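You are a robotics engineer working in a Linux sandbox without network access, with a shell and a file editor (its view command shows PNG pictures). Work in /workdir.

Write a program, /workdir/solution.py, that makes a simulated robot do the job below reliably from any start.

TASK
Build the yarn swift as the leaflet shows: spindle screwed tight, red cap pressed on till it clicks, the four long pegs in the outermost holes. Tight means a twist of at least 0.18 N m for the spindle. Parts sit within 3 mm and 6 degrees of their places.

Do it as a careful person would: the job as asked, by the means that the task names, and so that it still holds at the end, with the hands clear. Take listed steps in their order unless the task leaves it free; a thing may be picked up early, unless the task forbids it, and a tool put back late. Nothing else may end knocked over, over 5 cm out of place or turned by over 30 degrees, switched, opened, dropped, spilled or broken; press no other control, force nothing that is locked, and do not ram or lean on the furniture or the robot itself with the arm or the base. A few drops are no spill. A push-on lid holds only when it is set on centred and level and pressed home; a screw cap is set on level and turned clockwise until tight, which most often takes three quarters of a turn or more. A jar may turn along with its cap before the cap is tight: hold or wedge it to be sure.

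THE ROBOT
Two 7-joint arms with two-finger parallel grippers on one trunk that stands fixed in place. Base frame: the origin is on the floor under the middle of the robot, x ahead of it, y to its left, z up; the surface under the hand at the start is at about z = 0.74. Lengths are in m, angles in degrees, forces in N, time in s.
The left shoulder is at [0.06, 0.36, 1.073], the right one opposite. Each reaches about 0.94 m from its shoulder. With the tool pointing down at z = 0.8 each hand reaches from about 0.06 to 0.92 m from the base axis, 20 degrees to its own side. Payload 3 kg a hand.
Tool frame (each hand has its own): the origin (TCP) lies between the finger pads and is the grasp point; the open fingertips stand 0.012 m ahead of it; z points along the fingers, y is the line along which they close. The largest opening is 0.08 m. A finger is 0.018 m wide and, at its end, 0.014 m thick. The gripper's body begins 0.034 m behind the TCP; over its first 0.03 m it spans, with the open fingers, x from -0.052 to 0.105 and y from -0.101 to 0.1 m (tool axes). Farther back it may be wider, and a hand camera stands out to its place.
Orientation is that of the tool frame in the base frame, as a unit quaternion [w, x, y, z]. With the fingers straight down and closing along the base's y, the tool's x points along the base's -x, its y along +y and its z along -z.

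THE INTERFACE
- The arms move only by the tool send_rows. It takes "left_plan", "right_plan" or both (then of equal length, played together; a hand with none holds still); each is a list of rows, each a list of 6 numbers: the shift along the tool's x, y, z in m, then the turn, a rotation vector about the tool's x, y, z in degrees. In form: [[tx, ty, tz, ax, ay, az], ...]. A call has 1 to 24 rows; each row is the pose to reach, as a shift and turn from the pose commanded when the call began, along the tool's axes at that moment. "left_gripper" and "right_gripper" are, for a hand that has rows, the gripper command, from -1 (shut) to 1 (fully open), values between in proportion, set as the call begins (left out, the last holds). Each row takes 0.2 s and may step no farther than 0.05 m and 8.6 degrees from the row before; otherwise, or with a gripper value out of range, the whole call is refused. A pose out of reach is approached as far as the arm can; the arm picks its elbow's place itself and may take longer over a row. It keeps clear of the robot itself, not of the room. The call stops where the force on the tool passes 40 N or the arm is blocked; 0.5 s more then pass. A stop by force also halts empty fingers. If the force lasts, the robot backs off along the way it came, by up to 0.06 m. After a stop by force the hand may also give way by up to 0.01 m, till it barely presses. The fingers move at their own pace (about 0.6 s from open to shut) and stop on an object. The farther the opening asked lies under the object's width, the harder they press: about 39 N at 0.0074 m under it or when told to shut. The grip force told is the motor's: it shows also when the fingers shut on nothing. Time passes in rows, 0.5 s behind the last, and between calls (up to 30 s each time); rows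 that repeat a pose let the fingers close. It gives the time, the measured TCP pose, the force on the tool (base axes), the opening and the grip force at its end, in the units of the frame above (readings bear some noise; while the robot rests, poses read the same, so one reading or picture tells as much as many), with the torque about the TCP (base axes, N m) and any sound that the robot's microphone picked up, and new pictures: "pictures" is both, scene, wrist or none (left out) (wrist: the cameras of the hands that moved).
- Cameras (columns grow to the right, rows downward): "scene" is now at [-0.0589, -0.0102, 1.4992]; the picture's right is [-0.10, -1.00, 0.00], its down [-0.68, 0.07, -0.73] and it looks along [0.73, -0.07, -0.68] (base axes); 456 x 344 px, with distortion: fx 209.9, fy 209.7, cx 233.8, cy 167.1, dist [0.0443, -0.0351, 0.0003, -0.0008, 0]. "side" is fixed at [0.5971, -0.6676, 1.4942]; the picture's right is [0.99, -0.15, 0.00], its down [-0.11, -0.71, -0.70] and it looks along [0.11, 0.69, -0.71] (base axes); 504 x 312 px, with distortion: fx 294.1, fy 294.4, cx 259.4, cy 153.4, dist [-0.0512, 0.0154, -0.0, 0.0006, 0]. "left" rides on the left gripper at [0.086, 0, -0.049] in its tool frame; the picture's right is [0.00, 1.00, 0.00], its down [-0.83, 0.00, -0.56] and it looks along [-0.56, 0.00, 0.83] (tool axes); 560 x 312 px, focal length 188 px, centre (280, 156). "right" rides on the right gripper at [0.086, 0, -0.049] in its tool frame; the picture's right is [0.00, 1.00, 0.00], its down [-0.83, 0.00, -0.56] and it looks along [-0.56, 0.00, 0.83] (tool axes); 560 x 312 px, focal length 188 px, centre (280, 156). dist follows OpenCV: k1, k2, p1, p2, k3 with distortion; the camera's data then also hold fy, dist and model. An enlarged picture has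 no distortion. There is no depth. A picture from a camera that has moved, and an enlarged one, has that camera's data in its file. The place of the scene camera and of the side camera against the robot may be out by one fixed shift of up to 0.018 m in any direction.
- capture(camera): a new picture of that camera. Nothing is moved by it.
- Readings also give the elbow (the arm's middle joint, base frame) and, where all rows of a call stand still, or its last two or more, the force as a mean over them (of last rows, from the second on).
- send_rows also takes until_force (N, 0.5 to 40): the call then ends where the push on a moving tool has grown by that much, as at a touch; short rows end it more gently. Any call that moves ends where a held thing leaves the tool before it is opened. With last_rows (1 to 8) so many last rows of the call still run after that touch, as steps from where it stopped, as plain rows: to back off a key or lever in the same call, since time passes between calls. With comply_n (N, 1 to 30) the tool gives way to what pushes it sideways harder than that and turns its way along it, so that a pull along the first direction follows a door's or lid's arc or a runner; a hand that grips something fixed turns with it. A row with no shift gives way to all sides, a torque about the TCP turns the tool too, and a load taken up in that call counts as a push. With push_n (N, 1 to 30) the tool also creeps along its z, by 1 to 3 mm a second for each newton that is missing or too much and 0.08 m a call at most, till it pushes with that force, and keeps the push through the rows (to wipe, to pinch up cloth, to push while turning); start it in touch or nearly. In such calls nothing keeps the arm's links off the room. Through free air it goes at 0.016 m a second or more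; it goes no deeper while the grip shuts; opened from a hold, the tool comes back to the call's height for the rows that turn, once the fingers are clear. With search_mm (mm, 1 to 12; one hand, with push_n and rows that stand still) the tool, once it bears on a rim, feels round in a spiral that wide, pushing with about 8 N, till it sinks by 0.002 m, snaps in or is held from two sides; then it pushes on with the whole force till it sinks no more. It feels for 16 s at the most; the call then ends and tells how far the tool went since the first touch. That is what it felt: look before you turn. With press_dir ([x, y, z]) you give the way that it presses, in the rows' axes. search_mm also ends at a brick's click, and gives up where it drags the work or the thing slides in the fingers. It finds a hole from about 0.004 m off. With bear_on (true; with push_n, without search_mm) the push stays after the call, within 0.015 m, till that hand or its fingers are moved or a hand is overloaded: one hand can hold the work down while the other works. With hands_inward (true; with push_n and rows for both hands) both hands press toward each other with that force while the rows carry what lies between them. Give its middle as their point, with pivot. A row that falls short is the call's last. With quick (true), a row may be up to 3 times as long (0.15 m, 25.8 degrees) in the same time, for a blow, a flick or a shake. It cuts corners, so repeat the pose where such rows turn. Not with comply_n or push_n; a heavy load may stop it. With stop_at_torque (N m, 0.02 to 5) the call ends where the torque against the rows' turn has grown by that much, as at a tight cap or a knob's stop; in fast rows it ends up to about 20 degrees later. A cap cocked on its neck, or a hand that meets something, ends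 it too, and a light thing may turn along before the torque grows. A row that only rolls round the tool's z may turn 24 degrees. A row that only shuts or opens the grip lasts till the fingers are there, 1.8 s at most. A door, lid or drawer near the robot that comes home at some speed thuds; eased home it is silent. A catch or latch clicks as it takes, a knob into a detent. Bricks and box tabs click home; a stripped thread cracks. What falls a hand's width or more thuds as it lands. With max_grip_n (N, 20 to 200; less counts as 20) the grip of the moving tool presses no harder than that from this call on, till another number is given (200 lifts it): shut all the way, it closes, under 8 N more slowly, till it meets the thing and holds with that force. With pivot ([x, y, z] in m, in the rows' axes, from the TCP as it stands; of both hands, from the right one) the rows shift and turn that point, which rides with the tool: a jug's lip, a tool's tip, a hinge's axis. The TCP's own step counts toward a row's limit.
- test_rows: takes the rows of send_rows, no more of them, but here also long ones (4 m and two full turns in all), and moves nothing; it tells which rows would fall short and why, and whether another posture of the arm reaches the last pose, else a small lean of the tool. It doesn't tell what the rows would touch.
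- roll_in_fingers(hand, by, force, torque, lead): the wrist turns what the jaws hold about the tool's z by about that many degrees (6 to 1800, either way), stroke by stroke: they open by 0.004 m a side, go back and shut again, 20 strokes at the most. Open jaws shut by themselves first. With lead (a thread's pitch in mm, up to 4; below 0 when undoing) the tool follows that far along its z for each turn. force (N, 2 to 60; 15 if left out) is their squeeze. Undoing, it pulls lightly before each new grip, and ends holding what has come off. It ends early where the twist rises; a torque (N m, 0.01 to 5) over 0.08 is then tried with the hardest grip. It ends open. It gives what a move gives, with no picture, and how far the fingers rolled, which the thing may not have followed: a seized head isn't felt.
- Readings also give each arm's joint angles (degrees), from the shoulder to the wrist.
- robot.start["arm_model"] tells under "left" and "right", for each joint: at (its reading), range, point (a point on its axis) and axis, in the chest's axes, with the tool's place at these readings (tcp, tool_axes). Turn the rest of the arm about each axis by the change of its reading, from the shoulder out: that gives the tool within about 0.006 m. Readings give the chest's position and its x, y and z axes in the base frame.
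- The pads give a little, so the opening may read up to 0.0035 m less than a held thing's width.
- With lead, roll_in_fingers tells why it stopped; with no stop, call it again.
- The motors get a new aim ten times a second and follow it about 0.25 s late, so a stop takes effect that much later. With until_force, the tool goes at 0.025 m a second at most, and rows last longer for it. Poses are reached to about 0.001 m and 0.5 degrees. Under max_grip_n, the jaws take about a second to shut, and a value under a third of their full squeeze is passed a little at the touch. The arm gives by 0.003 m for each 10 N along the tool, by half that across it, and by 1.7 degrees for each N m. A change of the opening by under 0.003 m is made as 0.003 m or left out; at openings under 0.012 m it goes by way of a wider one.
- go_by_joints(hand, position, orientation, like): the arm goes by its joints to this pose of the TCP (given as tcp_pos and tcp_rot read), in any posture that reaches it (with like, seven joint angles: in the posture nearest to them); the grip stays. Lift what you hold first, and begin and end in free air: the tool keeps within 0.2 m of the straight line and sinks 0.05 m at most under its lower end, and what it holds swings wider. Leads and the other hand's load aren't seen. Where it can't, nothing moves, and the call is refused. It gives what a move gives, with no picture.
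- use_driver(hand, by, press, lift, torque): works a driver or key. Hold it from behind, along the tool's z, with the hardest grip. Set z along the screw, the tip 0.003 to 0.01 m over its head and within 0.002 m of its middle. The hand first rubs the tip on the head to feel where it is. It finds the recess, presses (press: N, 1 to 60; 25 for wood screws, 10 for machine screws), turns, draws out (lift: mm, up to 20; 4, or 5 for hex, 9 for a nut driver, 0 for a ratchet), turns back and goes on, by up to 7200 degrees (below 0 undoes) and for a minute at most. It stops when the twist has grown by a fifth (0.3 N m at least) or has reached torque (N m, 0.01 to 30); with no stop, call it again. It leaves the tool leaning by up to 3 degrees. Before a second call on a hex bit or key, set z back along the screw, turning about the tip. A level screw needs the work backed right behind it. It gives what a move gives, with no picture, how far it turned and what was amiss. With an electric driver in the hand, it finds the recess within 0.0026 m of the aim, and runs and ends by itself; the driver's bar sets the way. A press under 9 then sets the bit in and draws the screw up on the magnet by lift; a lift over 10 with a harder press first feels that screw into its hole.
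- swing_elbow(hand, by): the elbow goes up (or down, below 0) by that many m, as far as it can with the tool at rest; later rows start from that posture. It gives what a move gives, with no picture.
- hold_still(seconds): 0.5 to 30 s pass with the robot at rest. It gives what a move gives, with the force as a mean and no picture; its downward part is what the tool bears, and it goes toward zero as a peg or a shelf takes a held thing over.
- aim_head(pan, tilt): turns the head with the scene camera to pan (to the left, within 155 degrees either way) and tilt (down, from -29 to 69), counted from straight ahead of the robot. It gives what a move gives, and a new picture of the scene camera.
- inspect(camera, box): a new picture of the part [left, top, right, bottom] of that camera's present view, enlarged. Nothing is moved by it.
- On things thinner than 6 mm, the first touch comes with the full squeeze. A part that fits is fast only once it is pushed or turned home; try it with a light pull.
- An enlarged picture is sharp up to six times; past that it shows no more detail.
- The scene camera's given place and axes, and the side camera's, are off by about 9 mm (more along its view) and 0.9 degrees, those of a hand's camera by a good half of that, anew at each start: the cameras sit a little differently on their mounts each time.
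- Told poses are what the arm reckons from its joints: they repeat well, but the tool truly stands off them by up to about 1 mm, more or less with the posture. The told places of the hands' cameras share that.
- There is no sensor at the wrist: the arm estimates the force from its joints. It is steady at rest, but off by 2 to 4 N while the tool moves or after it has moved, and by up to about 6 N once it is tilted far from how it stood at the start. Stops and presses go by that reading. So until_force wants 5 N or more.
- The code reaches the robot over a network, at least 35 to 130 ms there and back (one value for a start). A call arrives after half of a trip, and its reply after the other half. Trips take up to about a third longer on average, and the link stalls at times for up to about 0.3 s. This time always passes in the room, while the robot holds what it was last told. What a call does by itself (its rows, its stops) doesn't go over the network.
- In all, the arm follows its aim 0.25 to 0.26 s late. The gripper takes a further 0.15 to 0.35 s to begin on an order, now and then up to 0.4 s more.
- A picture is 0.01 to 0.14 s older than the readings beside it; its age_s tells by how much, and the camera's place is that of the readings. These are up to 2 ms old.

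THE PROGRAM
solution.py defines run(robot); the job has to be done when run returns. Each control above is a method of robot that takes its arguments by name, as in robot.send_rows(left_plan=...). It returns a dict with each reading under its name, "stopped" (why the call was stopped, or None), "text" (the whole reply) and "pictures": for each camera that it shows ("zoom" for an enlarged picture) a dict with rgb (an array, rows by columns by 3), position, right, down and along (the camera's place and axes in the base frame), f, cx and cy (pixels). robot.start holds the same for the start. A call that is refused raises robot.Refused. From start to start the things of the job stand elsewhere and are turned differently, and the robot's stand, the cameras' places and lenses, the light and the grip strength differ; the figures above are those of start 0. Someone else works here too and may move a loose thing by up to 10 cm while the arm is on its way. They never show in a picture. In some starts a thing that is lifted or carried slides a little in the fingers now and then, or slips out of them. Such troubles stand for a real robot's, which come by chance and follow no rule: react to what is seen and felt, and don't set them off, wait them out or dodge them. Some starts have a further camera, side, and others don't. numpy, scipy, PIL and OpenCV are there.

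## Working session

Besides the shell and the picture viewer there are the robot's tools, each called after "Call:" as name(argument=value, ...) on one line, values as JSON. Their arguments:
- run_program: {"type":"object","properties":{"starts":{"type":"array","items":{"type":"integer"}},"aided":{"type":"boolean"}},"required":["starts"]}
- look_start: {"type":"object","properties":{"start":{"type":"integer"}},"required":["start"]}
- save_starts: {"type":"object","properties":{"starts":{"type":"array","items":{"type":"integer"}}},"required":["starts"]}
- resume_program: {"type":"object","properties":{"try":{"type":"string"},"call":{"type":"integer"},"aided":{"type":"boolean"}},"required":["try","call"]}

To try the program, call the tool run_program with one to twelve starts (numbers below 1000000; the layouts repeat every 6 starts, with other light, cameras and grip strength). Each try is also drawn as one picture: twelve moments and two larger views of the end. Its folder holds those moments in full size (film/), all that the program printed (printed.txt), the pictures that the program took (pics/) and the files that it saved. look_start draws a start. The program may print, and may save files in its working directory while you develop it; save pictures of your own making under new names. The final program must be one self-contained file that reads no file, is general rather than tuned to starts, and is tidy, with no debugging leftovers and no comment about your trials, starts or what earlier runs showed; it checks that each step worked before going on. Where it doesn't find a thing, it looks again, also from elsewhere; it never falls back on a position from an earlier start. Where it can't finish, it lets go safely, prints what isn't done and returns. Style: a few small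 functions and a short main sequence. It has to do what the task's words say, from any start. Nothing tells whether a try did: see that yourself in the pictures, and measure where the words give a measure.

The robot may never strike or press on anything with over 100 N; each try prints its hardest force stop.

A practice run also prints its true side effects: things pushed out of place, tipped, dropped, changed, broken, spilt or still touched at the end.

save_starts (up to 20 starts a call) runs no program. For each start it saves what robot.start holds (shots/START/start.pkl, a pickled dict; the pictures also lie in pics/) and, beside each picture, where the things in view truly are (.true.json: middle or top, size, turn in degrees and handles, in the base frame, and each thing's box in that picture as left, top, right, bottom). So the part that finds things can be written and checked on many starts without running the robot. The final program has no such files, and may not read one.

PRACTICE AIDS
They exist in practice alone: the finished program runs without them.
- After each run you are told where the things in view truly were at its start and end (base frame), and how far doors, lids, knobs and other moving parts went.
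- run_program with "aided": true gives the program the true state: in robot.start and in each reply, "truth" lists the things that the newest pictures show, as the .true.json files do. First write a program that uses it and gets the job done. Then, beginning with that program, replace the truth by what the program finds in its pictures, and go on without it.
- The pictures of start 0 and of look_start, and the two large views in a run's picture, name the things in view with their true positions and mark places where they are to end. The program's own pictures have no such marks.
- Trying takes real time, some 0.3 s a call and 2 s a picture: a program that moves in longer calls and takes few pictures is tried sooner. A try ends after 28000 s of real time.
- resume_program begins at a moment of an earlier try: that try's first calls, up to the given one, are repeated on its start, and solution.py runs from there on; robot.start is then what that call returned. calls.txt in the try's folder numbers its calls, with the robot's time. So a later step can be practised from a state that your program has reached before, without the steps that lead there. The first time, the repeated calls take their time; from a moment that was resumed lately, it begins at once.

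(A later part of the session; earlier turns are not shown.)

```bash
cd /workdir; sed -n 290,545p dev/f_steps.py; cat dev/dbg.py; cat dev/off.py; cat dev/m3.py
```

```text
        if not hand.approach(pose * hand.grasp.inverse(), 1.5 * MM, 2 * MM):
            break
    if cross.pose.p[2] > TABLE + 3 * MM:
        hand.rise(0.025, step=4 * MM)
        raise Trouble("the cross foot does not go into the lap")
    bench.place(bench.foot, flat(*poses[-1].p, bench.foot.pose.yaw))
    let_go(bench, hand)


def set_spindle(bench, spindle):
    def seats():
        return any_way(over(bench.cross, 10))

    set_upright(bench, spindle)
    hand = bench.pick(spindle, round_grips(spindle, 56, (0,)), seats())
    aim(bench, hand, bench.cross, seats, 0.01)
    lower(hand, (0.01,))
    hand.load, spindle.tray, spindle.built = None, None, True


def wind(hand, shaft):
    """Turns the spindle by its shaft until it is down and the fingers begin to slide on it."""
    for _ in range(12):
        hand.jaws(0.02)
        hand.move(Pose(shaft, tool(hand.mid_side(hand.pose) + 140)), step=0.01, spin=8.4)
        hand.jaws(0)
        hand.press(15)
        height = hand.pose.p[2]
        hand.press(15, 270, 48)
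        sunk = height - hand.pose.p[2]
        print("   stroke", "%.1f" % (sunk / MM), hand.pose.p)  # DEBUG
        hand.relax()
        if sunk > 3.5 * MM:
            break
    hand.jaws(0.05)


def tighten(bench, hand, push):
    """Twists the spindle by its collar while pressing the feet on the table; gives whether it is tight."""
    cross, radius, spin = bench.cross, 0.015, 30
    grip = Pose((*cross.pose.p[:2], TABLE + 0.042), tool(heading(cross.pose.p - hand.shoulder) + 10 * hand.sign, 40))
    hand.rise(0.06)
    bench.travel(hand, grip.moved(Z * 0.06))
    bench.sight(hand, cross, 8, 45)
    before = cross.pose.yaw
    hand.move(grip.moved((cross.pose.p - grip.p) * (1, 1, 0)), step=0.005, until_force=10)
    hand.jaws(0)
    hand.press(push)
    height = hand.pose.p[2]
    hand.press(push, spin, 12)
    sunk = height - hand.pose.p[2]
    hand.relax()
    hand.jaws(0.05)
    hand.rise(0.06)
    bench.sight(hand, cross, 8, spin + 2)
    # Pads that slide round the collar slide down it too, in the ratio of the twisting force to the push.
    twist = radius * push * radius * np.radians(spin) / sunk if sunk > MM else 0
    print("   feet turned %.1f sunk %.1f twist %.2f" % (wrap(before - cross.pose.yaw), sunk / MM, twist))  # DEBUG
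    return twist > 1.2 * TIGHT or wrap(before - cross.pose.yaw) > 4


def screw_spindle(bench):
    spindle = bench.spindle
    hand = min(bench.hands, key=lambda hand: norm(hand.pose.p - spindle.pose.p))
    spindle.pose = over(spindle, 2)
    for push in (10, 8, 10, 6):
        if hand.opening > 0.02:
            bench.make_way(hand)
            bench.travel(hand, Pose(spindle.pose.p + Z * 0.115, tool(hand.mid_side(spindle.pose) + 140)), 0.05)
            bench.sight(hand, bench.cross, 8)
        wind(hand, vec(*spindle.pose.p[:2], TABLE + 0.062))
        if tighten(bench, hand, push):
            bench.sight(hand, spindle, 3, spread=(1, 1, 6, 0.5, 0.5, 3))
            height, spindle.pose = spindle.pose.p[2] - TABLE, over(spindle, 2)
            if height < 5 * MM:
                return
    raise Trouble("the spindle does not get tight")


# ---------------------------------------------------------------- the stack on the spindle

def stack_ring(bench, ring, below, z):
    def seats():
        return any_way(over(below, z))

    def free(gap):
        return bench.admits(hand, ring.seat.moved(Z * gap) * hand.grasp.inverse(), ring, 0)

    set_upright(bench, ring)
    entry = (SHAFT - z) * MM
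    grips = round_grips(ring, ring.size[2] / 2 / MM, (25, 10, 0), (7, 9, 11))
    hand = take(bench, ring, grips, [seat.moved(Z * entry) for seat in seats()])
    aim(bench, hand, below, seats, entry, outline=on_shaft(below))
    lower(hand, (entry,), next(filter(free, np.arange(0.5, 12) * MM), 0.008))
    let_go(bench, hand)


def stack_arm(bench, arm, below, along, angle):
    def seats():
        return both_ways(over(below, 51, along.pose.yaw + angle))

    entry = (SHAFT - 51) * MM
    hand = take(bench, arm, bar_grips((30,), (0, 10, -10, 20)), [seat.moved(Z * entry) for seat in seats()])
    aim(bench, hand, below, seats, entry, outline=on_shaft(below))
    lower(hand, (entry,) if below.is_round else (entry - 0.008, 0.008))
    let_go(bench, hand)


def clicked(bench):
    """Whether the cap has been heard to snap on, and not to pop off since."""
    heard = " ".join(bench.sounds)
    return heard.rfind("snap") > heard.rfind("pop")


def snap_on(bench, hand, entry):
    """Feels the cap onto the shaft and presses it harder and harder, until it clicks."""
    cap = hand.load
    for tries in range(10):
        hand.carry(cap.seat.moved(Z * (entry + MM) + sidestep(tries)), step=2 * MM)
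        hand.press(12 + tries / 2, rows=6)
        print("   cap", tries, "%.1f" % ((cap.pose.p[2] - cap.seat.p[2]) / MM), hand.force)  # DEBUG
        if cap.pose.p[2] - cap.seat.p[2] < entry / 2:
            break
        hand.rise(4 * MM)
    else:
        return
    for force in (20, 28):
        if not clicked(bench):
            hand.press(force, rows=6)
            st(hand, "pressed")  # DEBUG
    for _ in range(6):
        if not clicked(bench) and norm(hand.force) < 35:
            hand.rise(-MM)
            st(hand, "further")  # DEBUG


def press_cap(bench):
    def seats():
        return any_way(over(bench.pale, 73))

    cap, entry = bench.cap, (SHAFT - 73) * MM
    if not clicked(bench):
        cap.built = False
        set_upright(bench, cap)
        hand = take(bench, cap, round_grips(cap, 15, (0,)), [seat.moved(Z * entry) for seat in seats()])
        aim(bench, hand, bench.pale, seats, entry, outline=on_shaft(bench.pale))
        snap_on(bench, hand, entry)
        if not clicked(bench):
            hand.relax()
            hand.rise(0.02, step=4 * MM)
            raise Trouble("the red cap does not click")
        bench.release(hand)
    cap.pose, cap.tray, cap.built = cap.seat, None, True


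# ---------------------------------------------------------------- the pegs

def socket(arm, radius):
    """The stretch of an arm round one of its holes."""
    def outline(eye):
        edges = arm.outline(eye + X * radius) - vec(radius, 0, 0, 0, 0, 0)
        return edges[np.abs(edges[:, 0]) < 50]

    hole = Thing(f"hole in the {arm.name}", (40, 30, 16), arm.colours, outline)
    hole.pose, hole.whole = arm.pose * Pose(X * radius * MM), arm
    return hole


def peg_in(bench, hole):
    return next((p for p in bench.rotor if p.is_round and p.built and norm(p.pose.p - hole.pose.p) < 0.03), None)


def brace(bench, hand, hole):
    """Sets the hand's shut fingers just over this end of an arm, or over its peg, so that it cannot rise."""
    def pose():
        poses = (Pose(part.pose(Z * part.size[2]) + Z * 0.0135, tool(hole.pose.yaw + side)) for side in (0, 180))
        return min(poses, key=lambda pose: abs(hand.side(pose) - hand.mid_side(pose)))

    part = peg_in(bench, hole) or hole
    bench.make_way(hand)
    bench.travel(hand, pose().moved(Z * 0.05), 0.05)
    bench.sight(hand, part, 8, 2, (9, 9, 1, 2, 2, 3))
    hand.jaws(0)
    hand.move(pose().moved(Z * 0.008))
    hand.move(pose(), step=0.002)
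    bench.helper = hand


def push_home(hand, helper):
    """Pushes the peg into its hole in small steps, while the helper keeps the arm level.
    A push that rises early means that the peg stands beside the hole."""
    seat, stop, free = hand.load.seat, helper.pose.moved(-Z * MM), hand.force[2]
    log = []  # DEBUG
    for _ in range(30):
        height, push = hand.load.pose.p[2] - seat.p[2], hand.force[2] - free
        log.append("%.0f:%.0f" % (height / MM, push))  # DEBUG
        if push > np.interp(height / MM, (0, 1, 4, 8, 14), (16, 28, 28, 18, 8)) or height < -7 * MM:
            break
        hand.carry(seat.moved(Z * (height - 2.5 * MM)))
        helper.move(stop)
    print("   push", *log)  # DEBUG
    for _ in range(8):
        if hand.force[2] - free > 5:
            hand.rise(1.5 * MM)
            helper.rise(1.5 * MM)
    if height > MM:
        hand.rise(0.02, step=4 * MM)
    helper.rise(0.03, step=4 * MM)
    if height > MM:
        raise Trouble(f"the {hand.load.name} does not go into its hole")


def set_peg(bench, peg, places):
    """Pushes the peg into the nearest of these holes that is still free."""
    def seats():
        return [seat for seat in any_way(flat(*hole.pose(Z * 2 * MM)))
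                if abs((seat * hand.grasp.inverse()).R[:, 1] @ hole.pose.R[:, 0]) < 0.1]

    def bearing(place):
        return wrap(heading(socket(*place).pose.p - bench.dark.pose.p) - 90 * hand.sign)

    set_upright(bench, peg)
    if abs(bench.home.p[1] - bench.foot.pose.p[1]) > 0.03:
        spin(bench, 0, bench.home.p[1] - bench.foot.pose.p[1])
    hand = bench.holding(peg) or bench.nearest(peg.pose.p)
    begun = peg.seat and not hand.load and norm(peg.pose.p - peg.seat.p) < 0.014
    arm, radius = min((p for p in places if not peg_in(bench, socket(*p))), key=lambda p: abs(bearing(p)))
    if abs(bearing((arm, radius))) > 22 and not begun:
        spin(bench, -bearing((arm, radius)))
    brace(bench, bench.other(hand), socket(arm, -np.sign(radius) * 210))
    hole = socket(arm, radius)
    height = peg.size[2] / MM - np.clip(hand.view_depth - 2, 7, 16)
    bench.pick(peg, round_grips(peg, height, (0, 15, 30)), any_way(hole.pose.moved(Z * 0.03)))
    if begun:
        peg.seat = flat(*peg.pose.p[:2], peg.seat.p[2], peg.pose.yaw)
    else:
        aim(bench, hand, hole, seats, 0.014, spread=(9, 9, 3, 1, 1, 3))
    bench.helper = None
    push_home(hand, bench.other(hand))
    let_go(bench, hand)


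def set_skein_pegs(bench):
    """Sets the long pegs in the outermost holes; one that fell over or is missing comes last."""
    holes = [(arm, radius) for arm in (bench.dark, bench.pale) for radius in (210, -210)]
    while loose := [peg for peg in bench.pegs if not bench.seated(peg)]:
        set_peg(bench, min(loose, key=lambda p: (not bench.holding(p), p.astray or p.pose.lean > 20)), holes)


def set_arms(bench):
    """Turns the arms to halfway between the feet."""
    for _ in range(3):
        angle = wrap(bench.foot.pose.yaw + 45 - bench.dark.pose.yaw, 180)
        if abs(angle) < 3:
            return
        spin(bench, angle)


np.set_printoptions(precision=4, suppress=True, linewidth=170)
import os, pickle
DBG = dict(n=0, robot=None, t=0)
def draw(pic, outline, pose, scale=2, col=(0,255,0), im=None):
    if im is None: im=cv2.resize(np.ascontiguousarray(pic.rgb[:,:,::-1]).astype(np.uint8),None,fx=scale,fy=scale,interpolation=cv2.INTER_CUBIC)
    for u in pic.trace(outline,pose)[1]:
        cv2.circle(im,tuple(np.round(((u+.5)*scale-.5)*8).astype(int).tolist()),int(4*scale)+2,col,-1,cv2.LINE_AA,3)
    return im
def show(P): return '(%.4f %.4f %.4f yaw %.2f lean %.2f)'%(*P.p,P.yaw,P.lean)
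TRUE={'dark arm':'dark swift arm','pale arm':'pale swift arm','red cap':'spindle cap'}
def true_of(name,p):
    name=name.replace('held ',''); name=TRUE.get(name,name)
    if name.startswith('skein'): name='skein peg'
    c=[t for t in DBG.get('truth',[]) if t['name']==name]
    if not c: return ''
    t=min(c,key=lambda t:norm(vec(*t['centre'])-p))
    return 'true %s bot %.3f yaw %s tilt %s'%(t['centre'][:2],t['foot_top_z'][0],t['yaw'],t['tilt'])
def log_fit(pic, outline, pose, q, name, *more, prior=None):
    DBG['n']+=1
    print('  fit %d %s q=%.2f %s %s'%(DBG['n'],name,q,show(pose),true_of(name,pose.p)),*more)
    im=draw(pic,outline,pose,1); cv2.putText(im,"%s %.2f"%(name,q),(63,13),0,0.45,(0,255,255),1)
    cv2.imwrite('fit%03d.jpg'%DBG['n'],im)
    if q<0.7 or more or DBG.get('keep'): keep(pic,'fit%03d'%DBG['n'],prior or pose)
def keep(pic,name,pose):
    P=lambda p:(p.p,p.R)
    pickle.dump(dict(png=cv2.imencode('.png',pic.rgb.astype(np.uint8))[1],f=pic.f,c=pic.centre+.5,tcp=P(pic.tcp),mount=P(pic.tcp.inverse()*pic.camera),screens=[(P(a),b,c) for a,b,c in pic.screens],pose=P(pose),truth=DBG.get('truth')),open(name+'.pkl','wb'))
def unkeep(f):
    d=pickle.load(open(f,'rb'))
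    return Picture(dict(rgb=cv2.imdecode(d['png'],1),f=d['f'],cx=d['c'][0],cy=d['c'][1]),Pose(*d['tcp']),Pose(*d['mount']),[(Pose(*a),b,c) for a,b,c in d['screens']]),Pose(*d['pose']),d['truth']
_call=Hand.call
STD=('time','left_','right_','chest','head pan','stops so far')
def _logged(self,control,**a):
    r=_call(self,control,**a)
    if 'truth' in r and r.get('pictures'):
        T=r['truth']; DBG['truth']=T['things'] if isinstance(T,dict) else T
    DBG['calls']=DBG.get('calls',0)+1
    if control not in ('inspect','capture','test_rows'):
        open('joints.txt','a').write('%d %s %s %s %.0f\n'%(DBG['calls'],self.name[0],self.reading[self.name+'_joint angles'],self.pose.p,self.side(self.pose)))
        extra=[l for l in r['text'].split('\n') if not l.startswith(STD) and 'joints allow' not in l]
        opts={k:v for k,v in a.items() if not k.endswith('_plan') and not k.endswith('_gripper')}
        extra=[l.replace('the force on the tool changed by as much as was asked','touch').split('; the commanded')[0] for l in extra]; opts.pop('press_dir',0)
        key=str(extra)[:30]; same=key==DBG.get('last') and 'reach' in key; DBG['last']=key if extra else DBG.get('last')
        if (extra and not same) or DBG.get('v'): st(self,'%s %s'%(opts,extra))
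    return r
Hand.call=_logged
def st(h,tag=''):
    print('   #%d t=%.0f %s p=%s F=%s T=%s op=%.4f %s'%(DBG['calls'],h.reading['time'],h.name[0],h.pose.p,h.force,h.reading[h.name+'_ft_torque'],h.opening,tag))
import base64
def checkpoint(b,tag):
    P=lambda p: None if p is None else (p.p,p.R)
    S=dict(calls=DBG['calls'],edge=b.edge,home=P(b.home),surveys=b.surveys,sounds=b.sounds,
        things=[(P(t.pose),t.tray is not None,t.built) for t in b.things],more=[(P(t.seat),t.astray) for t in b.things],
        origins=[P(h.origin) for h in b.hands],
        hands=[(P(h.mount),P(h.grasp),b.things.index(h.load) if h.load else None) for h in b.hands])
    pickle.dump(S,open('ck_%s.pkl'%tag,'wb')); print('CHECKPOINT',tag,DBG['calls'])
def restore(b):
    S=pickle.loads(base64.b64decode(CK)); P=lambda p: None if p is None else Pose(*p)
    DBG['calls']=S['calls']; b.edge,b.surveys=S['edge'],S['surveys']; b.sounds+=S.get('sounds',[]); b.home=P(S.get('home') or S['things'][2][0])
    for t,(p,tray,built) in zip(b.things,S['things']):
        t.pose,t.built=P(p),built
        if not tray: t.tray=None
    for t,(p,a) in zip(b.things,S.get('more',[])): t.seat,t.astray=P(p),a
    for h,(m,g,l) in zip(b.hands,S['hands']):
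        h.mount,h.grasp,h.load=P(m),P(g),None if l is None else b.things[l]; h.calibrated=True
    for h,o in zip(b.hands,S.get('origins',[])): h.origin=P(o)
import json,pickle,glob,sys
src=''.join(open('/workdir/dev/%s.py'%n).read() for n in 'a_head b_vision c_kit d_hand e_bench f_steps g_main dbg'.split())
exec(src)
np.set_printoptions(precision=4, suppress=True, linewidth=170)
class R: pass
def bench(start):
    r=R(); r.start=pickle.load(open('/workdir/shots/%d/start.pkl'%start,'rb'))
    b=Bench(r); T={}
    for f in sum([glob.glob('/workdir/shots/%d/pics/*.true.json'%k) for k in range(start%6,20,6)],[]):
        j=json.load(open(f)); j=j['things'] if isinstance(j,dict) else j
        for t in j: T[(t['name'],tuple(t['centre']))]=t
    def get(n): return [t for t in T.values() if t['name']==n]
    def P(t,dy=0): return flat(*t['centre'][:2],TABLE,t['yaw']+dy)
    for th,n in ((b.foot,'swift foot'),(b.cross,'cross foot'),(b.dark,'dark swift arm'),(b.pale,'pale swift arm'),(b.board,'parts board')):
        th.pose=P(get(n)[0])
    bl=get('yarn end peg')[0]; b.holder.pose=P(bl,90)*Pose((0.09,0,0))
    for t in b.things:
        if t.tray: t.pose=t.tray.pose*t.slot
    b.edge=0.534
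    return b
TAGS='p1 p2 foot cross spindle tight spacer bearing dark pale washer cap pegs blue cap2 finish'.split()
def run(robot):
    DBG['keep']=0
    b=Bench(robot); steps=list(zip(TAGS,plan(b)))
    if CK:
        restore(b); steps=steps[TAGS.index(TAG)+1:] if TAG in TAGS else steps
    for tag,step in steps:
        if not attempt(b,*step):
            print('FAILED',tag); break
        checkpoint(b,tag)
    else:
        for hand in b.hands: b.retire(hand)
        print('ALL DONE')
    print(' '*2100+'.')
```

```bash
cd /workdir; cp cand_v3.py solution.py; ls runs/089_start60 | grep -v fit; W=220 cat runs/089_start60/printed.txt | cut -c1-220 | head -120
```

```text
calls.txt
ck_blue.pkl
ck_cap2.pkl
ck_finish.pkl
ck_staged.pkl
ck_trouble1001.pkl
ck_trouble897.pkl
ck_trouble925.pkl
ck_trouble931.pkl
ck_trouble995.pkl
film
film.png
joints.txt
pics
printed.txt
solution.py
SPIN -60.1 0 right
  fit 1 dark arm q=0.95 (0.6874 -0.0201 0.7904 yaw 0.38 lean 0.08) true [0.687, -0.021] bot 0.791 yaw -180.0 tilt 0
  fit 2 dark arm q=0.80 (0.6870 -0.0203 0.7904 yaw -59.98 lean 0.01) true [0.687, -0.02] bot 0.791 yaw 120.0 tilt 0
SPIN 0.0 -100 right
  fit 3 dark arm q=0.90 (0.6869 -0.0205 0.7904 yaw -59.98 lean 0.04) true [0.687, -0.02] bot 0.791 yaw 120.0 tilt 0
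  fit 4 dark arm q=0.80 (0.6880 -0.1195 0.7903 yaw -59.42 lean 0.02) true [0.688, -0.119] bot 0.791 yaw 120.0 tilt 0
  fit 5 yarn end peg q=0.65 (0.7122 0.2827 0.7459 yaw 2.23 lean 0.88) true [0.712, 0.281] bot 0.746 yaw -87.0 tilt 0
DROP left True False
   #777 t=1308 l p=[0.7374 0.0531 0.7795] F=[ 1.  -2.5  1.1] T=[0.3, 0.36, 0.29] op=0.0126 {'until_force': 10} ['the left forearm leant on something, up to 7 N', 'heard: pop']
   #778 t=1310 l p=[0.7374 0.0541 0.7793] F=[ 1.2 -3.1  2.1] T=[0.45, 0.38, 0.34] op=0.0296 {} ['heard: snap']
  fit 6 yarn end peg q=0.86 (0.7705 0.0605 0.7454 yaw 9.22 lean 90.44) true [0.742, 0.054] bot 0.739 yaw -81.0 tilt 90 find
SPIN 0.0 90 right
  fit 7 dark arm q=0.95 (0.6894 -0.1217 0.7905 yaw -63.00 lean 0.15) true [0.689, -0.122] bot 0.791 yaw 117.0 tilt 0
  fit 8 dark arm q=0.95 (0.6887 -0.0328 0.7906 yaw -63.66 lean 0.03) true [0.688, -0.033] bot 0.791 yaw 116.0 tilt 0
  fit 9 parts board q=0.99 (0.8308 -0.3426 0.7399 yaw -91.47 lean 0.06) true [0.83, -0.342] bot 0.740 yaw -92.0 tilt 0 ['0.99']
  fit 10 peg holder q=0.81 (0.8016 0.2879 0.7401 yaw 2.82 lean 0.40) true [0.802, 0.286] bot 0.740 yaw -87.0 tilt 0 ['0.81']
  fit 11 peg holder q=0.78 (0.8016 0.2880 0.7402 yaw 2.81 lean 0.37) true [0.802, 0.286] bot 0.740 yaw -87.0 tilt 0 ['0.78']
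  fit 12 peg holder q=0.36 (0.9008 0.7476 0.7395 yaw -0.11 lean 0.07) true [0.802, 0.286] bot 0.740 yaw -87.0 tilt 0 ['0.36']
  fit 13 peg holder q=0.17 (0.8734 0.0698 0.7394 yaw 25.97 lean 0.12) true [0.802, 0.286] bot 0.740 yaw -87.0 tilt 0 ['0.17']
  fit 14 dark arm q=0.71 (0.6886 -0.0325 0.7906 yaw -63.76 lean 0.44) true [0.688, -0.033] bot 0.791 yaw 116.0 tilt 0 find
  fit 15 yarn end peg q=0.35 (0.7109 0.0925 0.7600 yaw 179.69 lean 0.66) true [0.736, 0.099] bot 0.737 yaw -82.0 tilt 90 find
  fit 16 yarn end peg q=0.80 (0.7636 0.1052 0.7437 yaw 7.74 lean 91.00) true [0.736, 0.099] bot 0.737 yaw -82.0 tilt 90 find
CHECKPOINT staged 814
START TEST 814
SPIN 0.0 -40 right
  fit 17 dark arm q=0.86 (0.6886 -0.0328 0.7909 yaw -63.68 lean 0.43) true [0.688, -0.033] bot 0.791 yaw 116.0 tilt 0
  fit 18 dark arm q=0.95 (0.6890 -0.0724 0.7905 yaw -63.46 lean 0.03) true [0.689, -0.073] bot 0.791 yaw 116.0 tilt 0
  fit 19 yarn end peg q=0.86 (0.7622 0.1034 0.7461 yaw -171.85 lean 89.94) true [0.736, 0.099] bot 0.737 yaw -82.0 tilt 90
  fit 20 held yarn end peg q=0.77 (0.7483 0.0951 0.7596 yaw 99.01 lean 84.51) true [0.744, 0.12] bot 0.751 yaw -167.0 tilt 85
  fit 21 yarn end peg q=0.85 (0.7432 0.0924 0.7461 yaw 97.00 lean 89.94) true [0.74, 0.118] bot 0.738 yaw -173.0 tilt 90
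  fit 22 yarn end peg q=0.85 (0.7436 0.0923 0.7459 yaw -83.03 lean 90.04) true [0.74, 0.118] bot 0.738 yaw -173.0 tilt 90
  fit 23 held yarn end peg q=0.97 (0.7429 0.0917 0.7757 yaw -84.95 lean 90.23) true [0.74, 0.117] bot 0.768 yaw -174.0 tilt 90
  fit 24 held yarn end peg q=0.52 (0.6208 0.2047 0.7696 yaw -61.38 lean 6.92) true [0.622, 0.201] bot 0.769 yaw 39.0 tilt 10
  fit 25 held yarn end peg q=0.93 (0.6199 0.2064 0.7697 yaw -61.31 lean 9.36) true [0.622, 0.201] bot 0.769 yaw 39.0 tilt 10 wide
SPIN 0.0 43 right
  fit 26 dark arm q=0.91 (0.6888 -0.0725 0.7904 yaw -63.45 lean 0.01) true [0.689, -0.073] bot 0.791 yaw 116.0 tilt 0
  fit 27 dark arm q=0.95 (0.6890 -0.0303 0.7905 yaw -63.78 lean 0.03) true [0.689, -0.03] bot 0.791 yaw 116.0 tilt 0
SPIN 63.8 0 right
  fit 28 dark arm q=0.80 (0.6888 -0.0301 0.7905 yaw -63.78 lean 0.02) true [0.689, -0.03] bot 0.791 yaw 116.0 tilt 0
  fit 29 dark arm q=0.95 (0.6891 -0.0301 0.7906 yaw 0.28 lean 0.05) true [0.689, -0.03] bot 0.791 yaw -180.0 tilt 0
  fit 30 skein peg 2 q=0.80 (0.6869 -0.2401 0.7927 yaw -79.53 lean 1.03) true [0.686, -0.241] bot 0.793 yaw -172.0 tilt 1
  fit 31 held yarn end peg q=0.81 (0.6896 0.0187 0.8368 yaw -89.95 lean 0.71) true [0.689, 0.017] bot 0.837 yaw 11.0 tilt 1
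  fit 32 held yarn end peg q=0.82 (0.6892 0.0178 0.8176 yaw -89.91 lean 0.84) true [0.689, 0.017] bot 0.818 yaw 11.0 tilt 0
  fit 33 hole in the pale arm q=0.93 (0.6902 0.0458 0.7908 yaw 89.34 lean 0.07) 
yarn end peg: the yarn end peg sits badly in the fingers
CHECKPOINT trouble897 897
  fit 34 parts board q=0.99 (0.8308 -0.3411 0.7401 yaw -91.35 lean 0.07) true [0.83, -0.342] bot 0.740 yaw -92.0 tilt 0 ['0.99']
  fit 35 peg holder q=0.98 (0.8021 0.2881 0.7428 yaw 3.01 lean 0.43) true [0.802, 0.286] bot 0.740 yaw -87.0 tilt 0 ['0.98']
  fit 36 dark arm q=0.87 (0.6889 -0.0299 0.7905 yaw 0.23 lean 0.08) true [0.689, -0.03] bot 0.791 yaw -180.0 tilt 0 find
  fit 37 skein peg 2 q=0.80 (0.6866 -0.2402 0.7931 yaw -78.88 lean 1.08) true [0.686, -0.241] bot 0.793 yaw -172.0 tilt 1
  fit 38 held yarn end peg q=0.79 (0.6896 0.0192 0.8371 yaw -89.91 lean 0.67) true [0.689, 0.018] bot 0.837 yaw 11.0 tilt 1
  fit 39 held yarn end peg q=0.80 (0.6895 0.0176 0.8175 yaw -90.36 lean 0.67) true [0.689, 0.017] bot 0.818 yaw 10.0 tilt 0
  fit 40 held yarn end peg q=0.91 (0.6895 0.0173 0.8172 yaw -90.34 lean 0.48) true [0.689, 0.017] bot 0.818 yaw 10.0 tilt 0 wide
  fit 41 hole in the pale arm q=0.93 (0.6902 0.0460 0.7908 yaw 89.36 lean 0.12) 
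yarn end peg: the yarn end peg sits badly in the fingers
CHECKPOINT trouble925 925
   #929 t=1633 l p=[0.7388 0.1441 0.8848] F=[ 0.3 -1.8  2.5] T=[0.12, 0.21, 0.26] op=0.0119 {'until_force': 10} ['heard: pop', 'stopped in row 11 (left hand): touch']
   #930 t=1634 l p=[0.7386 0.1442 0.8818] F=[0.8 0.2 5.6] T=[0.29, 0.49, 0.16] op=0.0119 {'until_force': 10} ['stopped in row 4 (left hand): touch']
   #931 t=1636 l p=[0.739  0.1444 0.8788] F=[0.6 0.3 9.1] T=[0.52, 0.43, 0.17] op=0.0119 {'until_force': 10} ['stopped in row 4 (left hand): touch']
yarn end peg: the left hand was stopped on its way
CHECKPOINT trouble931 931
  fit 42 parts board q=0.76 (0.8311 -0.3419 0.7402 yaw -91.53 lean 0.23) true [0.83, -0.342] bot 0.740 yaw -92.0 tilt 0 ['0.76']
  fit 43 parts board q=0.76 (0.8310 -0.3419 0.7402 yaw 88.49 lean 0.21) true [0.83, -0.342] bot 0.740 yaw -92.0 tilt 0 ['0.76']
  fit 44 parts board q=0.27 (0.6558 0.7570 0.7409 yaw 0.17 lean 0.06) true [0.83, -0.342] bot 0.740 yaw -92.0 tilt 0 ['0.27']
  fit 45 parts board q=0.49 (0.8628 -0.3138 0.7390 yaw -1.97 lean 1.46) true [0.83, -0.342] bot 0.740 yaw -92.0 tilt 0 ['0.49']
  fit 46 parts board q=0.39 (0.8638 -0.3137 0.7365 yaw 178.19 lean 1.03) true [0.83, -0.342] bot 0.740 yaw -92.0 tilt 0 ['0.39']
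  fit 47 parts board q=0.01 (0.6029 0.6882 0.7399 yaw 90.28 lean 0.00) true [0.83, -0.342] bot 0.740 yaw -92.0 tilt 0 ['0.01']
  fit 48 peg holder q=0.99 (0.8022 0.2891 0.7401 yaw 3.03 lean 1.54) true [0.802, 0.286] bot 0.740 yaw -87.0 tilt 0 ['0.99']
  fit 49 dark arm q=0.89 (0.6883 -0.0307 0.7903 yaw -0.56 lean 0.08) true [0.689, -0.031] bot 0.791 yaw 179.0 tilt 0 find
  fit 50 yarn end peg q=0.00 (0.6886 0.0452 0.7928 yaw -89.23 lean 0.00) true [0.513, 0.497] bot 0.956 yaw -83.0 tilt 48 find
  fit 51 yarn end peg q=0.32 (0.5318 0.4949 0.7398 yaw -167.01 lean 0.63) true [0.513, 0.497] bot 0.956 yaw -83.0 tilt 48 find
  fit 52 yarn end peg q=0.00 (0.6886 0.0452 0.7928 yaw -89.23 lean 0.00) true [0.514, 0.549] bot 0.956 yaw -83.0 tilt 48 find
  fit 53 yarn end peg q=0.45 (0.5341 0.5459 0.7400 yaw 160.03 lean 0.97) true [0.514, 0.549] bot 0.956 yaw -83.0 tilt 48 find
  fit 54 yarn end peg q=0.28 (0.6643 0.0440 0.7928 yaw -88.29 lean 0.82) true [0.512, 0.418] bot 0.956 yaw -83.0 tilt 48 find
  fit 55 yarn end peg q=0.35 (0.5317 0.4029 0.7466 yaw -177.41 lean 88.78) true [0.512, 0.418] bot 0.956 yaw -83.0 tilt 48 find
  fit 56 held yarn end peg q=0.85 (0.5317 0.4186 0.9906 yaw 179.83 lean 47.29) true [0.512, 0.417] bot 0.986 yaw -83.0 tilt 48
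  fit 57 held yarn end peg q=0.46 (0.5840 0.3991 0.7705 yaw -40.76 lean 5.84) true [0.586, 0.397] bot 0.770 yaw 60.0 tilt 10
  fit 58 held yarn end peg q=0.88 (0.5819 0.4007 0.7704 yaw -40.72 lean 9.29) true [0.586, 0.397] bot 0.770 yaw 60.0 tilt 10 wide
  fit 59 skein peg 2 q=0.82 (0.6862 -0.2404 0.7930 yaw -79.00 lean 1.09) true [0.686, -0.241] bot 0.793 yaw -172.0 tilt 1
  fit 60 held yarn end peg q=0.64 (0.6891 0.0170 0.8373 yaw -89.92 lean 0.43) true [0.689, 0.016] bot 0.838 yaw 11.0 tilt 1
  fit 61 held yarn end peg q=0.75 (0.6894 0.0169 0.8373 yaw -89.87 lean 0.22) true [0.689, 0.016] bot 0.838 yaw 11.0 tilt 1 wide
  fit 62 held yarn end peg q=0.80 (0.6885 0.0169 0.8176 yaw -89.87 lean 0.51) true [0.688, 0.015] bot 0.818 yaw 11.0 tilt 1
  fit 63 held yarn end peg q=0.94 (0.6885 0.0164 0.8171 yaw -89.83 lean 0.22) true [0.688, 0.016] bot 0.818 yaw 11.0 tilt 1 wide
  fit 64 hole in the pale arm q=0.93 (0.6899 0.0454 0.7908 yaw 89.26 lean 0.11) 
yarn end peg: the yarn end peg sits badly in the fingers
CHECKPOINT trouble995 995
   #999 t=1767 l p=[0.7386 0.1448 0.8855] F=[ 1.9 -0.1  3.9] T=[0.36, 0.13, -0.02] op=0.0119 {'until_force': 10} ['stopped in row 11 (left hand): touch']
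   #1000 t=1768 l p=[0.7391 0.1459 0.8821] F=[ 0.  -1.1  4.4] T=[0.18, 0.3, 0.17] op=0.0119 {'until_force': 10} ['stopped in row 4 (left hand): touch']
   #1001 t=1769 l p=[0.7394 0.1468 0.8789] F=[-0.1 -0.8  7.6] T=[0.47, 0.26, 0.15] op=0.0119 {'until_force': 10} ['stopped in row 4 (left hand): touch']
yarn end peg: the left hand was stopped on its way
CHECKPOINT trouble1001 1001
  fit 65 parts board q=0.99 (0.8309 -0.3422 0.7399 yaw -91.51 lean 0.10) true [0.83, -0.342] bot 0.740 yaw -92.0 tilt 0 ['0.99']
  fit 66 peg holder q=0.84 (0.8015 0.2878 0.7405 yaw 2.87 lean 0.45) true [0.802, 0.286] bot 0.740 yaw -87.0 tilt 0 ['0.84']
  fit 67 peg holder q=0.81 (0.8016 0.2878 0.7406 yaw 2.85 lean 0.40) true [0.802, 0.286] bot 0.740 yaw -87.0 tilt 0 ['0.81']
  fit 68 peg holder q=0.37 (0.8963 0.7461 0.7408 yaw -0.06 lean 0.05) true [0.802, 0.286] bot 0.740 yaw -87.0 tilt 0 ['0.37']
  fit 69 dark arm q=0.85 (0.6884 -0.0306 0.7903 yaw -0.44 lean 0.03) true [0.689, -0.031] bot 0.791 yaw 179.0 tilt 0 find
  fit 70 yarn end peg q=0.00 (0.6884 0.0455 0.7928 yaw -88.86 lean 0.00) true [0.512, 0.497] bot 0.956 yaw -82.0 tilt 48 find
  fit 71 yarn end peg q=0.22 (0.4806 0.4769 0.7467 yaw -177.40 lean 90.16) true [0.512, 0.497] bot 0.956 yaw -82.0 tilt 48 find
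  fit 72 yarn end peg q=0.00 (0.6884 0.0455 0.7928 yaw -88.86 lean 0.00) true [0.513, 0.55] bot 0.955 yaw -83.0 tilt 48 find
  fit 73 yarn end peg q=0.22 (0.4589 0.5564 0.7482 yaw -179.55 lean 90.13) true [0.513, 0.55] bot 0.955 yaw -83.0 tilt 48 find
  fit 74 yarn end peg q=0.26 (0.6648 0.0415 0.7922 yaw -104.42 lean 0.64) true [0.513, 0.417] bot 0.956 yaw -83.0 tilt 48 find
  fit 75 yarn end peg q=0.27 (0.5322 0.4142 0.7401 yaw -167.00 lean 0.15) true [0.513, 0.417] bot 0.956 yaw -83.0 tilt 48 find
  fit 76 held yarn end peg q=0.84 (0.5331 0.4180 0.9916 yaw 179.89 lean 47.96) true [0.513, 0.417] bot 0.987 yaw -83.0 tilt 48
  fit 77 held yarn end peg q=0.51 (0.5840 0.3980 0.7694 yaw -40.87 lean 5.93) true [0.586, 0.396] bot 0.769 yaw 59.0 tilt 9
  fit 78 held yarn end peg q=0.90 (0.5820 0.3995 0.7696 yaw -40.83 lean 8.79) true [0.586, 0.396] bot 0.769 yaw 59.0 tilt 9 wide
  fit 79 skein peg 2 q=0.80 (0.6867 -0.2412 0.7933 yaw -79.03 lean 1.03) true [0.686, -0.242] bot 0.793 yaw -172.0 tilt 1
  fit 80 held yarn end peg q=0.82 (0.6893 0.0183 0.8381 yaw -89.97 lean 0.73) true [0.688, 0.016] bot 0.838 yaw 10.0 tilt 1
  fit 81 held yarn end peg q=0.86 (0.6882 0.0165 0.8174 yaw -90.00 lean 0.39) true [0.688, 0.015] bot 0.817 yaw 10.0 tilt 1
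  fit 82 hole in the pale arm q=0.93 (0.6899 0.0449 0.7909 yaw 89.35 lean 0.12) 
   push 19:0 16:1 14:1 12:2 11:4 10:6 8:7 6:7 4:7 1:6 -0:9 -1:14 -1:18
  fit 83 yarn end peg q=0.72 (0.6884 0.0453 0.7920 yaw -90.02 lean 3.58) true [0.688, 0.043] bot 0.793 yaw 10.0 tilt 3
CHECKPOINT blue 1099
  fit 84 red cap q=0.88 (0.6886 -0.0315 0.8133 yaw -90.00 lean 0.04) true [0.689, -0.031] bot 0.814 yaw -95.0 tilt 0
  fit 85 held red cap q=0.94 (0.6624 -0.0433 0.8528 yaw -90.01 lean 2.06) true [0.664, -0.043] bot 0.853 yaw -95.0 tilt 2
  fit 86 held red cap q=0.83 (0.6638 -0.0435 0.8317 yaw -90.11 lean 0.19) true [0.665, -0.043] bot 0.832 yaw -95.0 tilt 1
  fit 87 pale arm q=0.91 (0.6882 -0.0317 0.7908 yaw 90.40 lean 0.17) true [0.688, -0.032] bot 0.791 yaw -90.0 tilt 0
   #1117 t=1950 r p=[ 0.6891 -0.0308  0.8257] F=[-5.  -3.3  9.1] T=[0.17, -0.13, 0.17] op=0.0241 {'push_n': 12.0} ['heard: snap']
   cap 0 -1.3 [-5.  -3.3  9.1]
CHECKPOINT cap2 1121
SPIN -60.6 0 right
```

```bash
cd /workdir; cat dev/m16.py; cat /tmp/mA.py; cat dev/t_lie.py; cat dev/ed.py; cat dev/s.sh; cat dev/l.sh
```

```text
TAGS='p1 p2 foot cross spindle tight spacer bearing dark pale washer cap pegs blue cap2 finish'.split()
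def lay(b,part,point,yaw):
    """test only: put an upright part down on its side"""
    hand=b.nearest(part.pose.p)
    g=[Pose(Z*part.size[2]*0.8-R[:,2]*0.004,R) for R in (tool(s,40) for s in range(0,360,10))]
    goal=part.laid(vec(*point,TABLE),yaw,90)
    hand,grip=b.choose(part,part.pose,g,[part.pose.moved(Z*0.03)])
    b.pick(part,[grip],())
    hand.rise(0.03,step=0.005)
    side=yaw+180
    tcp=Pose(goal(Z*part.size[2]*0.8)+Z*0.012,tool(side,-25))
    print('LAY',hand.name,hand.reaches(tcp),b.admits(hand,tcp,part))
    b.travel(hand,tcp.moved(Z*0.09)); hand.move(tcp.moved(Z*0.01),step=0.003,until_force=10)
    hand.load=None; hand.jaws(0.02); hand.rise(0.08)
    part.pose=goal; part.tray=None; part.astray=True
def drop(b,part,grips,point,z,side,tilt=0):
    hand=b.pick(part,grips,())
    hand.rise(0.03,step=0.005)
    tcp=Pose((*point,TABLE+z),tool(side,tilt)); print('DROP',hand.name,hand.reaches(tcp))
    b.travel(hand,tcp.moved(Z*0.06)); hand.move(tcp,step=0.003,until_force=10)
    hand.load=None; hand.jaws(part.size[1]+0.012); hand.rise(0.08)
    part.pose=flat(*point,TABLE); part.tray=None; part.astray=True
    return hand
def finish(b,first,last=None):
    print('START TEST',DBG['calls'])
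    for tag,step in list(zip(TAGS,plan(b)))[first:last]:
        if not attempt(b,*step,tries=6):
            print('FAILED',tag); break
        checkpoint(b,tag)
    else:
        withdraw(b); print('ALL DONE')
    print(' '*2100+'.')
TAGS='p1 p2 foot cross spindle tight spacer bearing dark pale washer cap pegs blue cap2 finish'.split()
def lay(b,part,point,yaw):
    """test only: put an upright part down on its side"""
    hand=b.nearest(part.pose.p)
    g=[Pose(Z*part.size[2]*0.8-R[:,2]*0.004,R) for R in (tool(s,40) for s in range(0,360,10))]
    goal=part.laid(vec(*point,TABLE),yaw,90)
    hand,grip=b.choose(part,part.pose,g,[part.pose.moved(Z*0.03)])
    b.pick(part,[grip],())
    hand.rise(0.03,step=0.005)
    side=yaw+180
    tcp=Pose(goal(Z*part.size[2]*0.8)+Z*0.012,tool(side,-25))
    print('LAY',hand.name,hand.reaches(tcp),b.admits(hand,tcp,part))
    b.travel(hand,tcp.moved(Z*0.09)); hand.move(tcp.moved(Z*0.01),step=0.003,until_force=10)
    hand.load=None; hand.jaws(0.02); hand.rise(0.08)
    part.pose=goal; part.tray=None; part.astray=True
def drop(b,part,grips,point,z,side,tilt=0):
    hand=b.pick(part,grips,())
    hand.rise(0.03,step=0.005)
    tcp=Pose((*point,TABLE+z),tool(side,tilt)); print('DROP',hand.name,hand.reaches(tcp))
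    b.travel(hand,tcp.moved(Z*0.06)); hand.move(tcp,step=0.003,until_force=10)
    hand.load=None; hand.jaws(part.size[1]+0.012); hand.rise(0.08)
    part.pose=flat(*point,TABLE); part.tray=None; part.astray=True
    return hand
def finish(b,first,last=None):
    print('START TEST',DBG['calls'])
    for tag,step in list(zip(TAGS,plan(b)))[first:last]:
        if not attempt(b,*step,tries=6):
            print('FAILED',tag); break
        checkpoint(b,tag)
    else:
        withdraw(b); print('ALL DONE')
    print(' '*2100+'.')
def run(robot):
    b=Bench(robot); restore(b); hub=b.foot.pose.p.copy()
    set_arms(b); spin(b,0,-0.10)
    part=b.blue
    hand=b.pick(part,round_grips(part,44,(0,)),()); hand.rise(0.03,step=0.005)
    # push it over on the table: tilt and let go
    p=hub+vec(0.05,0.075,0)
    tcp=Pose((*p[:2],TABLE+0.04),tool(10,35)); print('DROP',hand.name,hand.reaches(tcp),b.admits(hand,tcp,part))
    b.travel(hand,tcp.moved(Z*0.06)); hand.move(tcp,step=0.003,until_force=10)
    hand.load=None; hand.jaws(0.03); hand.rise(0.08)
    part.pose=flat(*p[:2],TABLE); part.tray=None; part.astray=True
    b.find(part)
    spin(b,0,0.09)
    part.astray=True; recover(b,False); checkpoint(b,'staged')
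    finish(b,13)
exec(open('/workdir/dev/off.py').read())
import copy, time
from multiprocessing import Pool
def built(hub=(0.68,-0.02), fy=-96, rot=90, npegs=4, holder=(0.77,0.3,0)):
    b=bench(0)
    b.holder.pose=flat(holder[0],holder[1],TABLE,holder[2])
    for t in b.things:
        if t.tray: t.pose=t.tray.pose*t.slot
    for t,z,y in ((b.foot,0,fy),(b.cross,0,fy+90),(b.spindle,2,0),(b.spacer,36,0),(b.bearing,46,0),(b.dark,51,rot+90),(b.pale,51,rot),(b.washer,67,0),(b.cap,73,0)):
        t.pose=flat(*hub,TABLE+z*MM,y); t.built=True; t.tray=None
    for p,a in zip(b.pegs[:npegs],(270,180,0,90)):
        p.pose=flat(*(vec(*hub,0)+towards(rot+a)*0.21)[:2],TABLE+0.053); p.built=True; p.tray=None
    return b
def rich(part):
    return fallen_grips(part,(0.6,0.75,0.9,0.4),(0,20,40,55),(180,0))
def skew(part):
    return fallen_grips(part,(0.6,0.8),(0,20,40,55),(180,0,160,200,20,-20))
def one(seed):
    rng=np.random.default_rng(seed)
    blue=seed%2==0
    hub=(0.68,rng.choice([-0.02,-0.02,0.02,0.044]))
    b=built(hub,rng.uniform(-104,-88),90,4 if blue else rng.integers(0,4),(rng.uniform(0.69,0.82),rng.uniform(0.29,0.33),rng.uniform(-12,32)))
    part=b.blue if blue else b.pegs[3]; part.tray=None
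    a=(b.holder.pose*part.slot).p; c=vec(*hub,0)+Y*(0.075 if blue else 0.21)
    while True:
        p=a+(c-a)*rng.uniform(0,1)+rng.normal(0,0.035,3); p[2]=TABLE
        part.pose=part.laid(p,rng.uniform(0,360),90)
        if p[0]>0.55 and all(t.distance(part.pose(part.hull))>0 for t in (b.holder,b.foot,b.cross)): break
    res=[]
    for G in (loose_grips,rich,skew):
        g=G(part); ok=None
        for ang in (0,15,-15,30,-30,45,-45,22,-22,37,-37,-60,60):
            b.place(b.pale,flat(*b.pale.pose.p,90+ang))
            if b.choose(part,part.pose,g,())[0]: ok=ang; break
        res.append(ok)
    d=min(t.distance(part.pose(part.hull)) for t in (b.holder,b.foot,b.cross))
    return blue,norm((p-vec(*hub,0))[:2]),d,res,wrap(heading(part.pose.R[:,2])-heading(p-vec(*hub,0)),180)
if __name__=='__main__':
    t=time.time()
    with Pool() as P: R=P.map(one,range(240))
    for blue in (True,False):
        r=[x for x in R if x[0]==blue]
        print('blue' if blue else 'long',len(r),[(sum(x[3][k]==0 for x in r),sum(x[3][k] is not None for x in r)) for k in range(3)])
        print([('%.0f'%(x[1]/MM),'%.0f'%(x[2]/MM),'%.0f'%x[4]) for x in sorted(r,key=lambda x:x[1]) if x[3][2] is None])
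    print(time.time()-t)
def sub(f,a,b,n=1):
    f='/workdir/dev/'+{'a':'a_head','b':'b_vision','c':'c_kit','d':'d_hand','e':'e_bench','f':'f_steps','g':'g_main'}.get(f,f)+'.py'
    s=open(f).read(); assert s.count(a)==n,(f,a,s.count(a)); open(f,'w').write(s.replace(a,b))
#!/bin/bash
# s.sh RUN : one line of events per start
for d in /workdir/runs/$1_*; do echo "== $(basename $d): $(grep -vE '^ +(fit|#|stroke|push|eased|feet|calib|cap [0-9])|^[ .]*$' $d/printed.txt | awk '/^CHECKPOINT/{last=$2"@"$3; next}{printf "[%s] %s; ",last,$0}' | cut -c1-${W:-700})"; done
#!/bin/bash
grep -v '^[ .]*$' /workdir/runs/$1*/printed.txt | grep -v "parts board q\|peg holder q\|calibrate" | sed -E 's/^ +//; s/ true \[/ T[/; s/ bot / /; s/yaw //g' | cut -c1-${W:-150}
```

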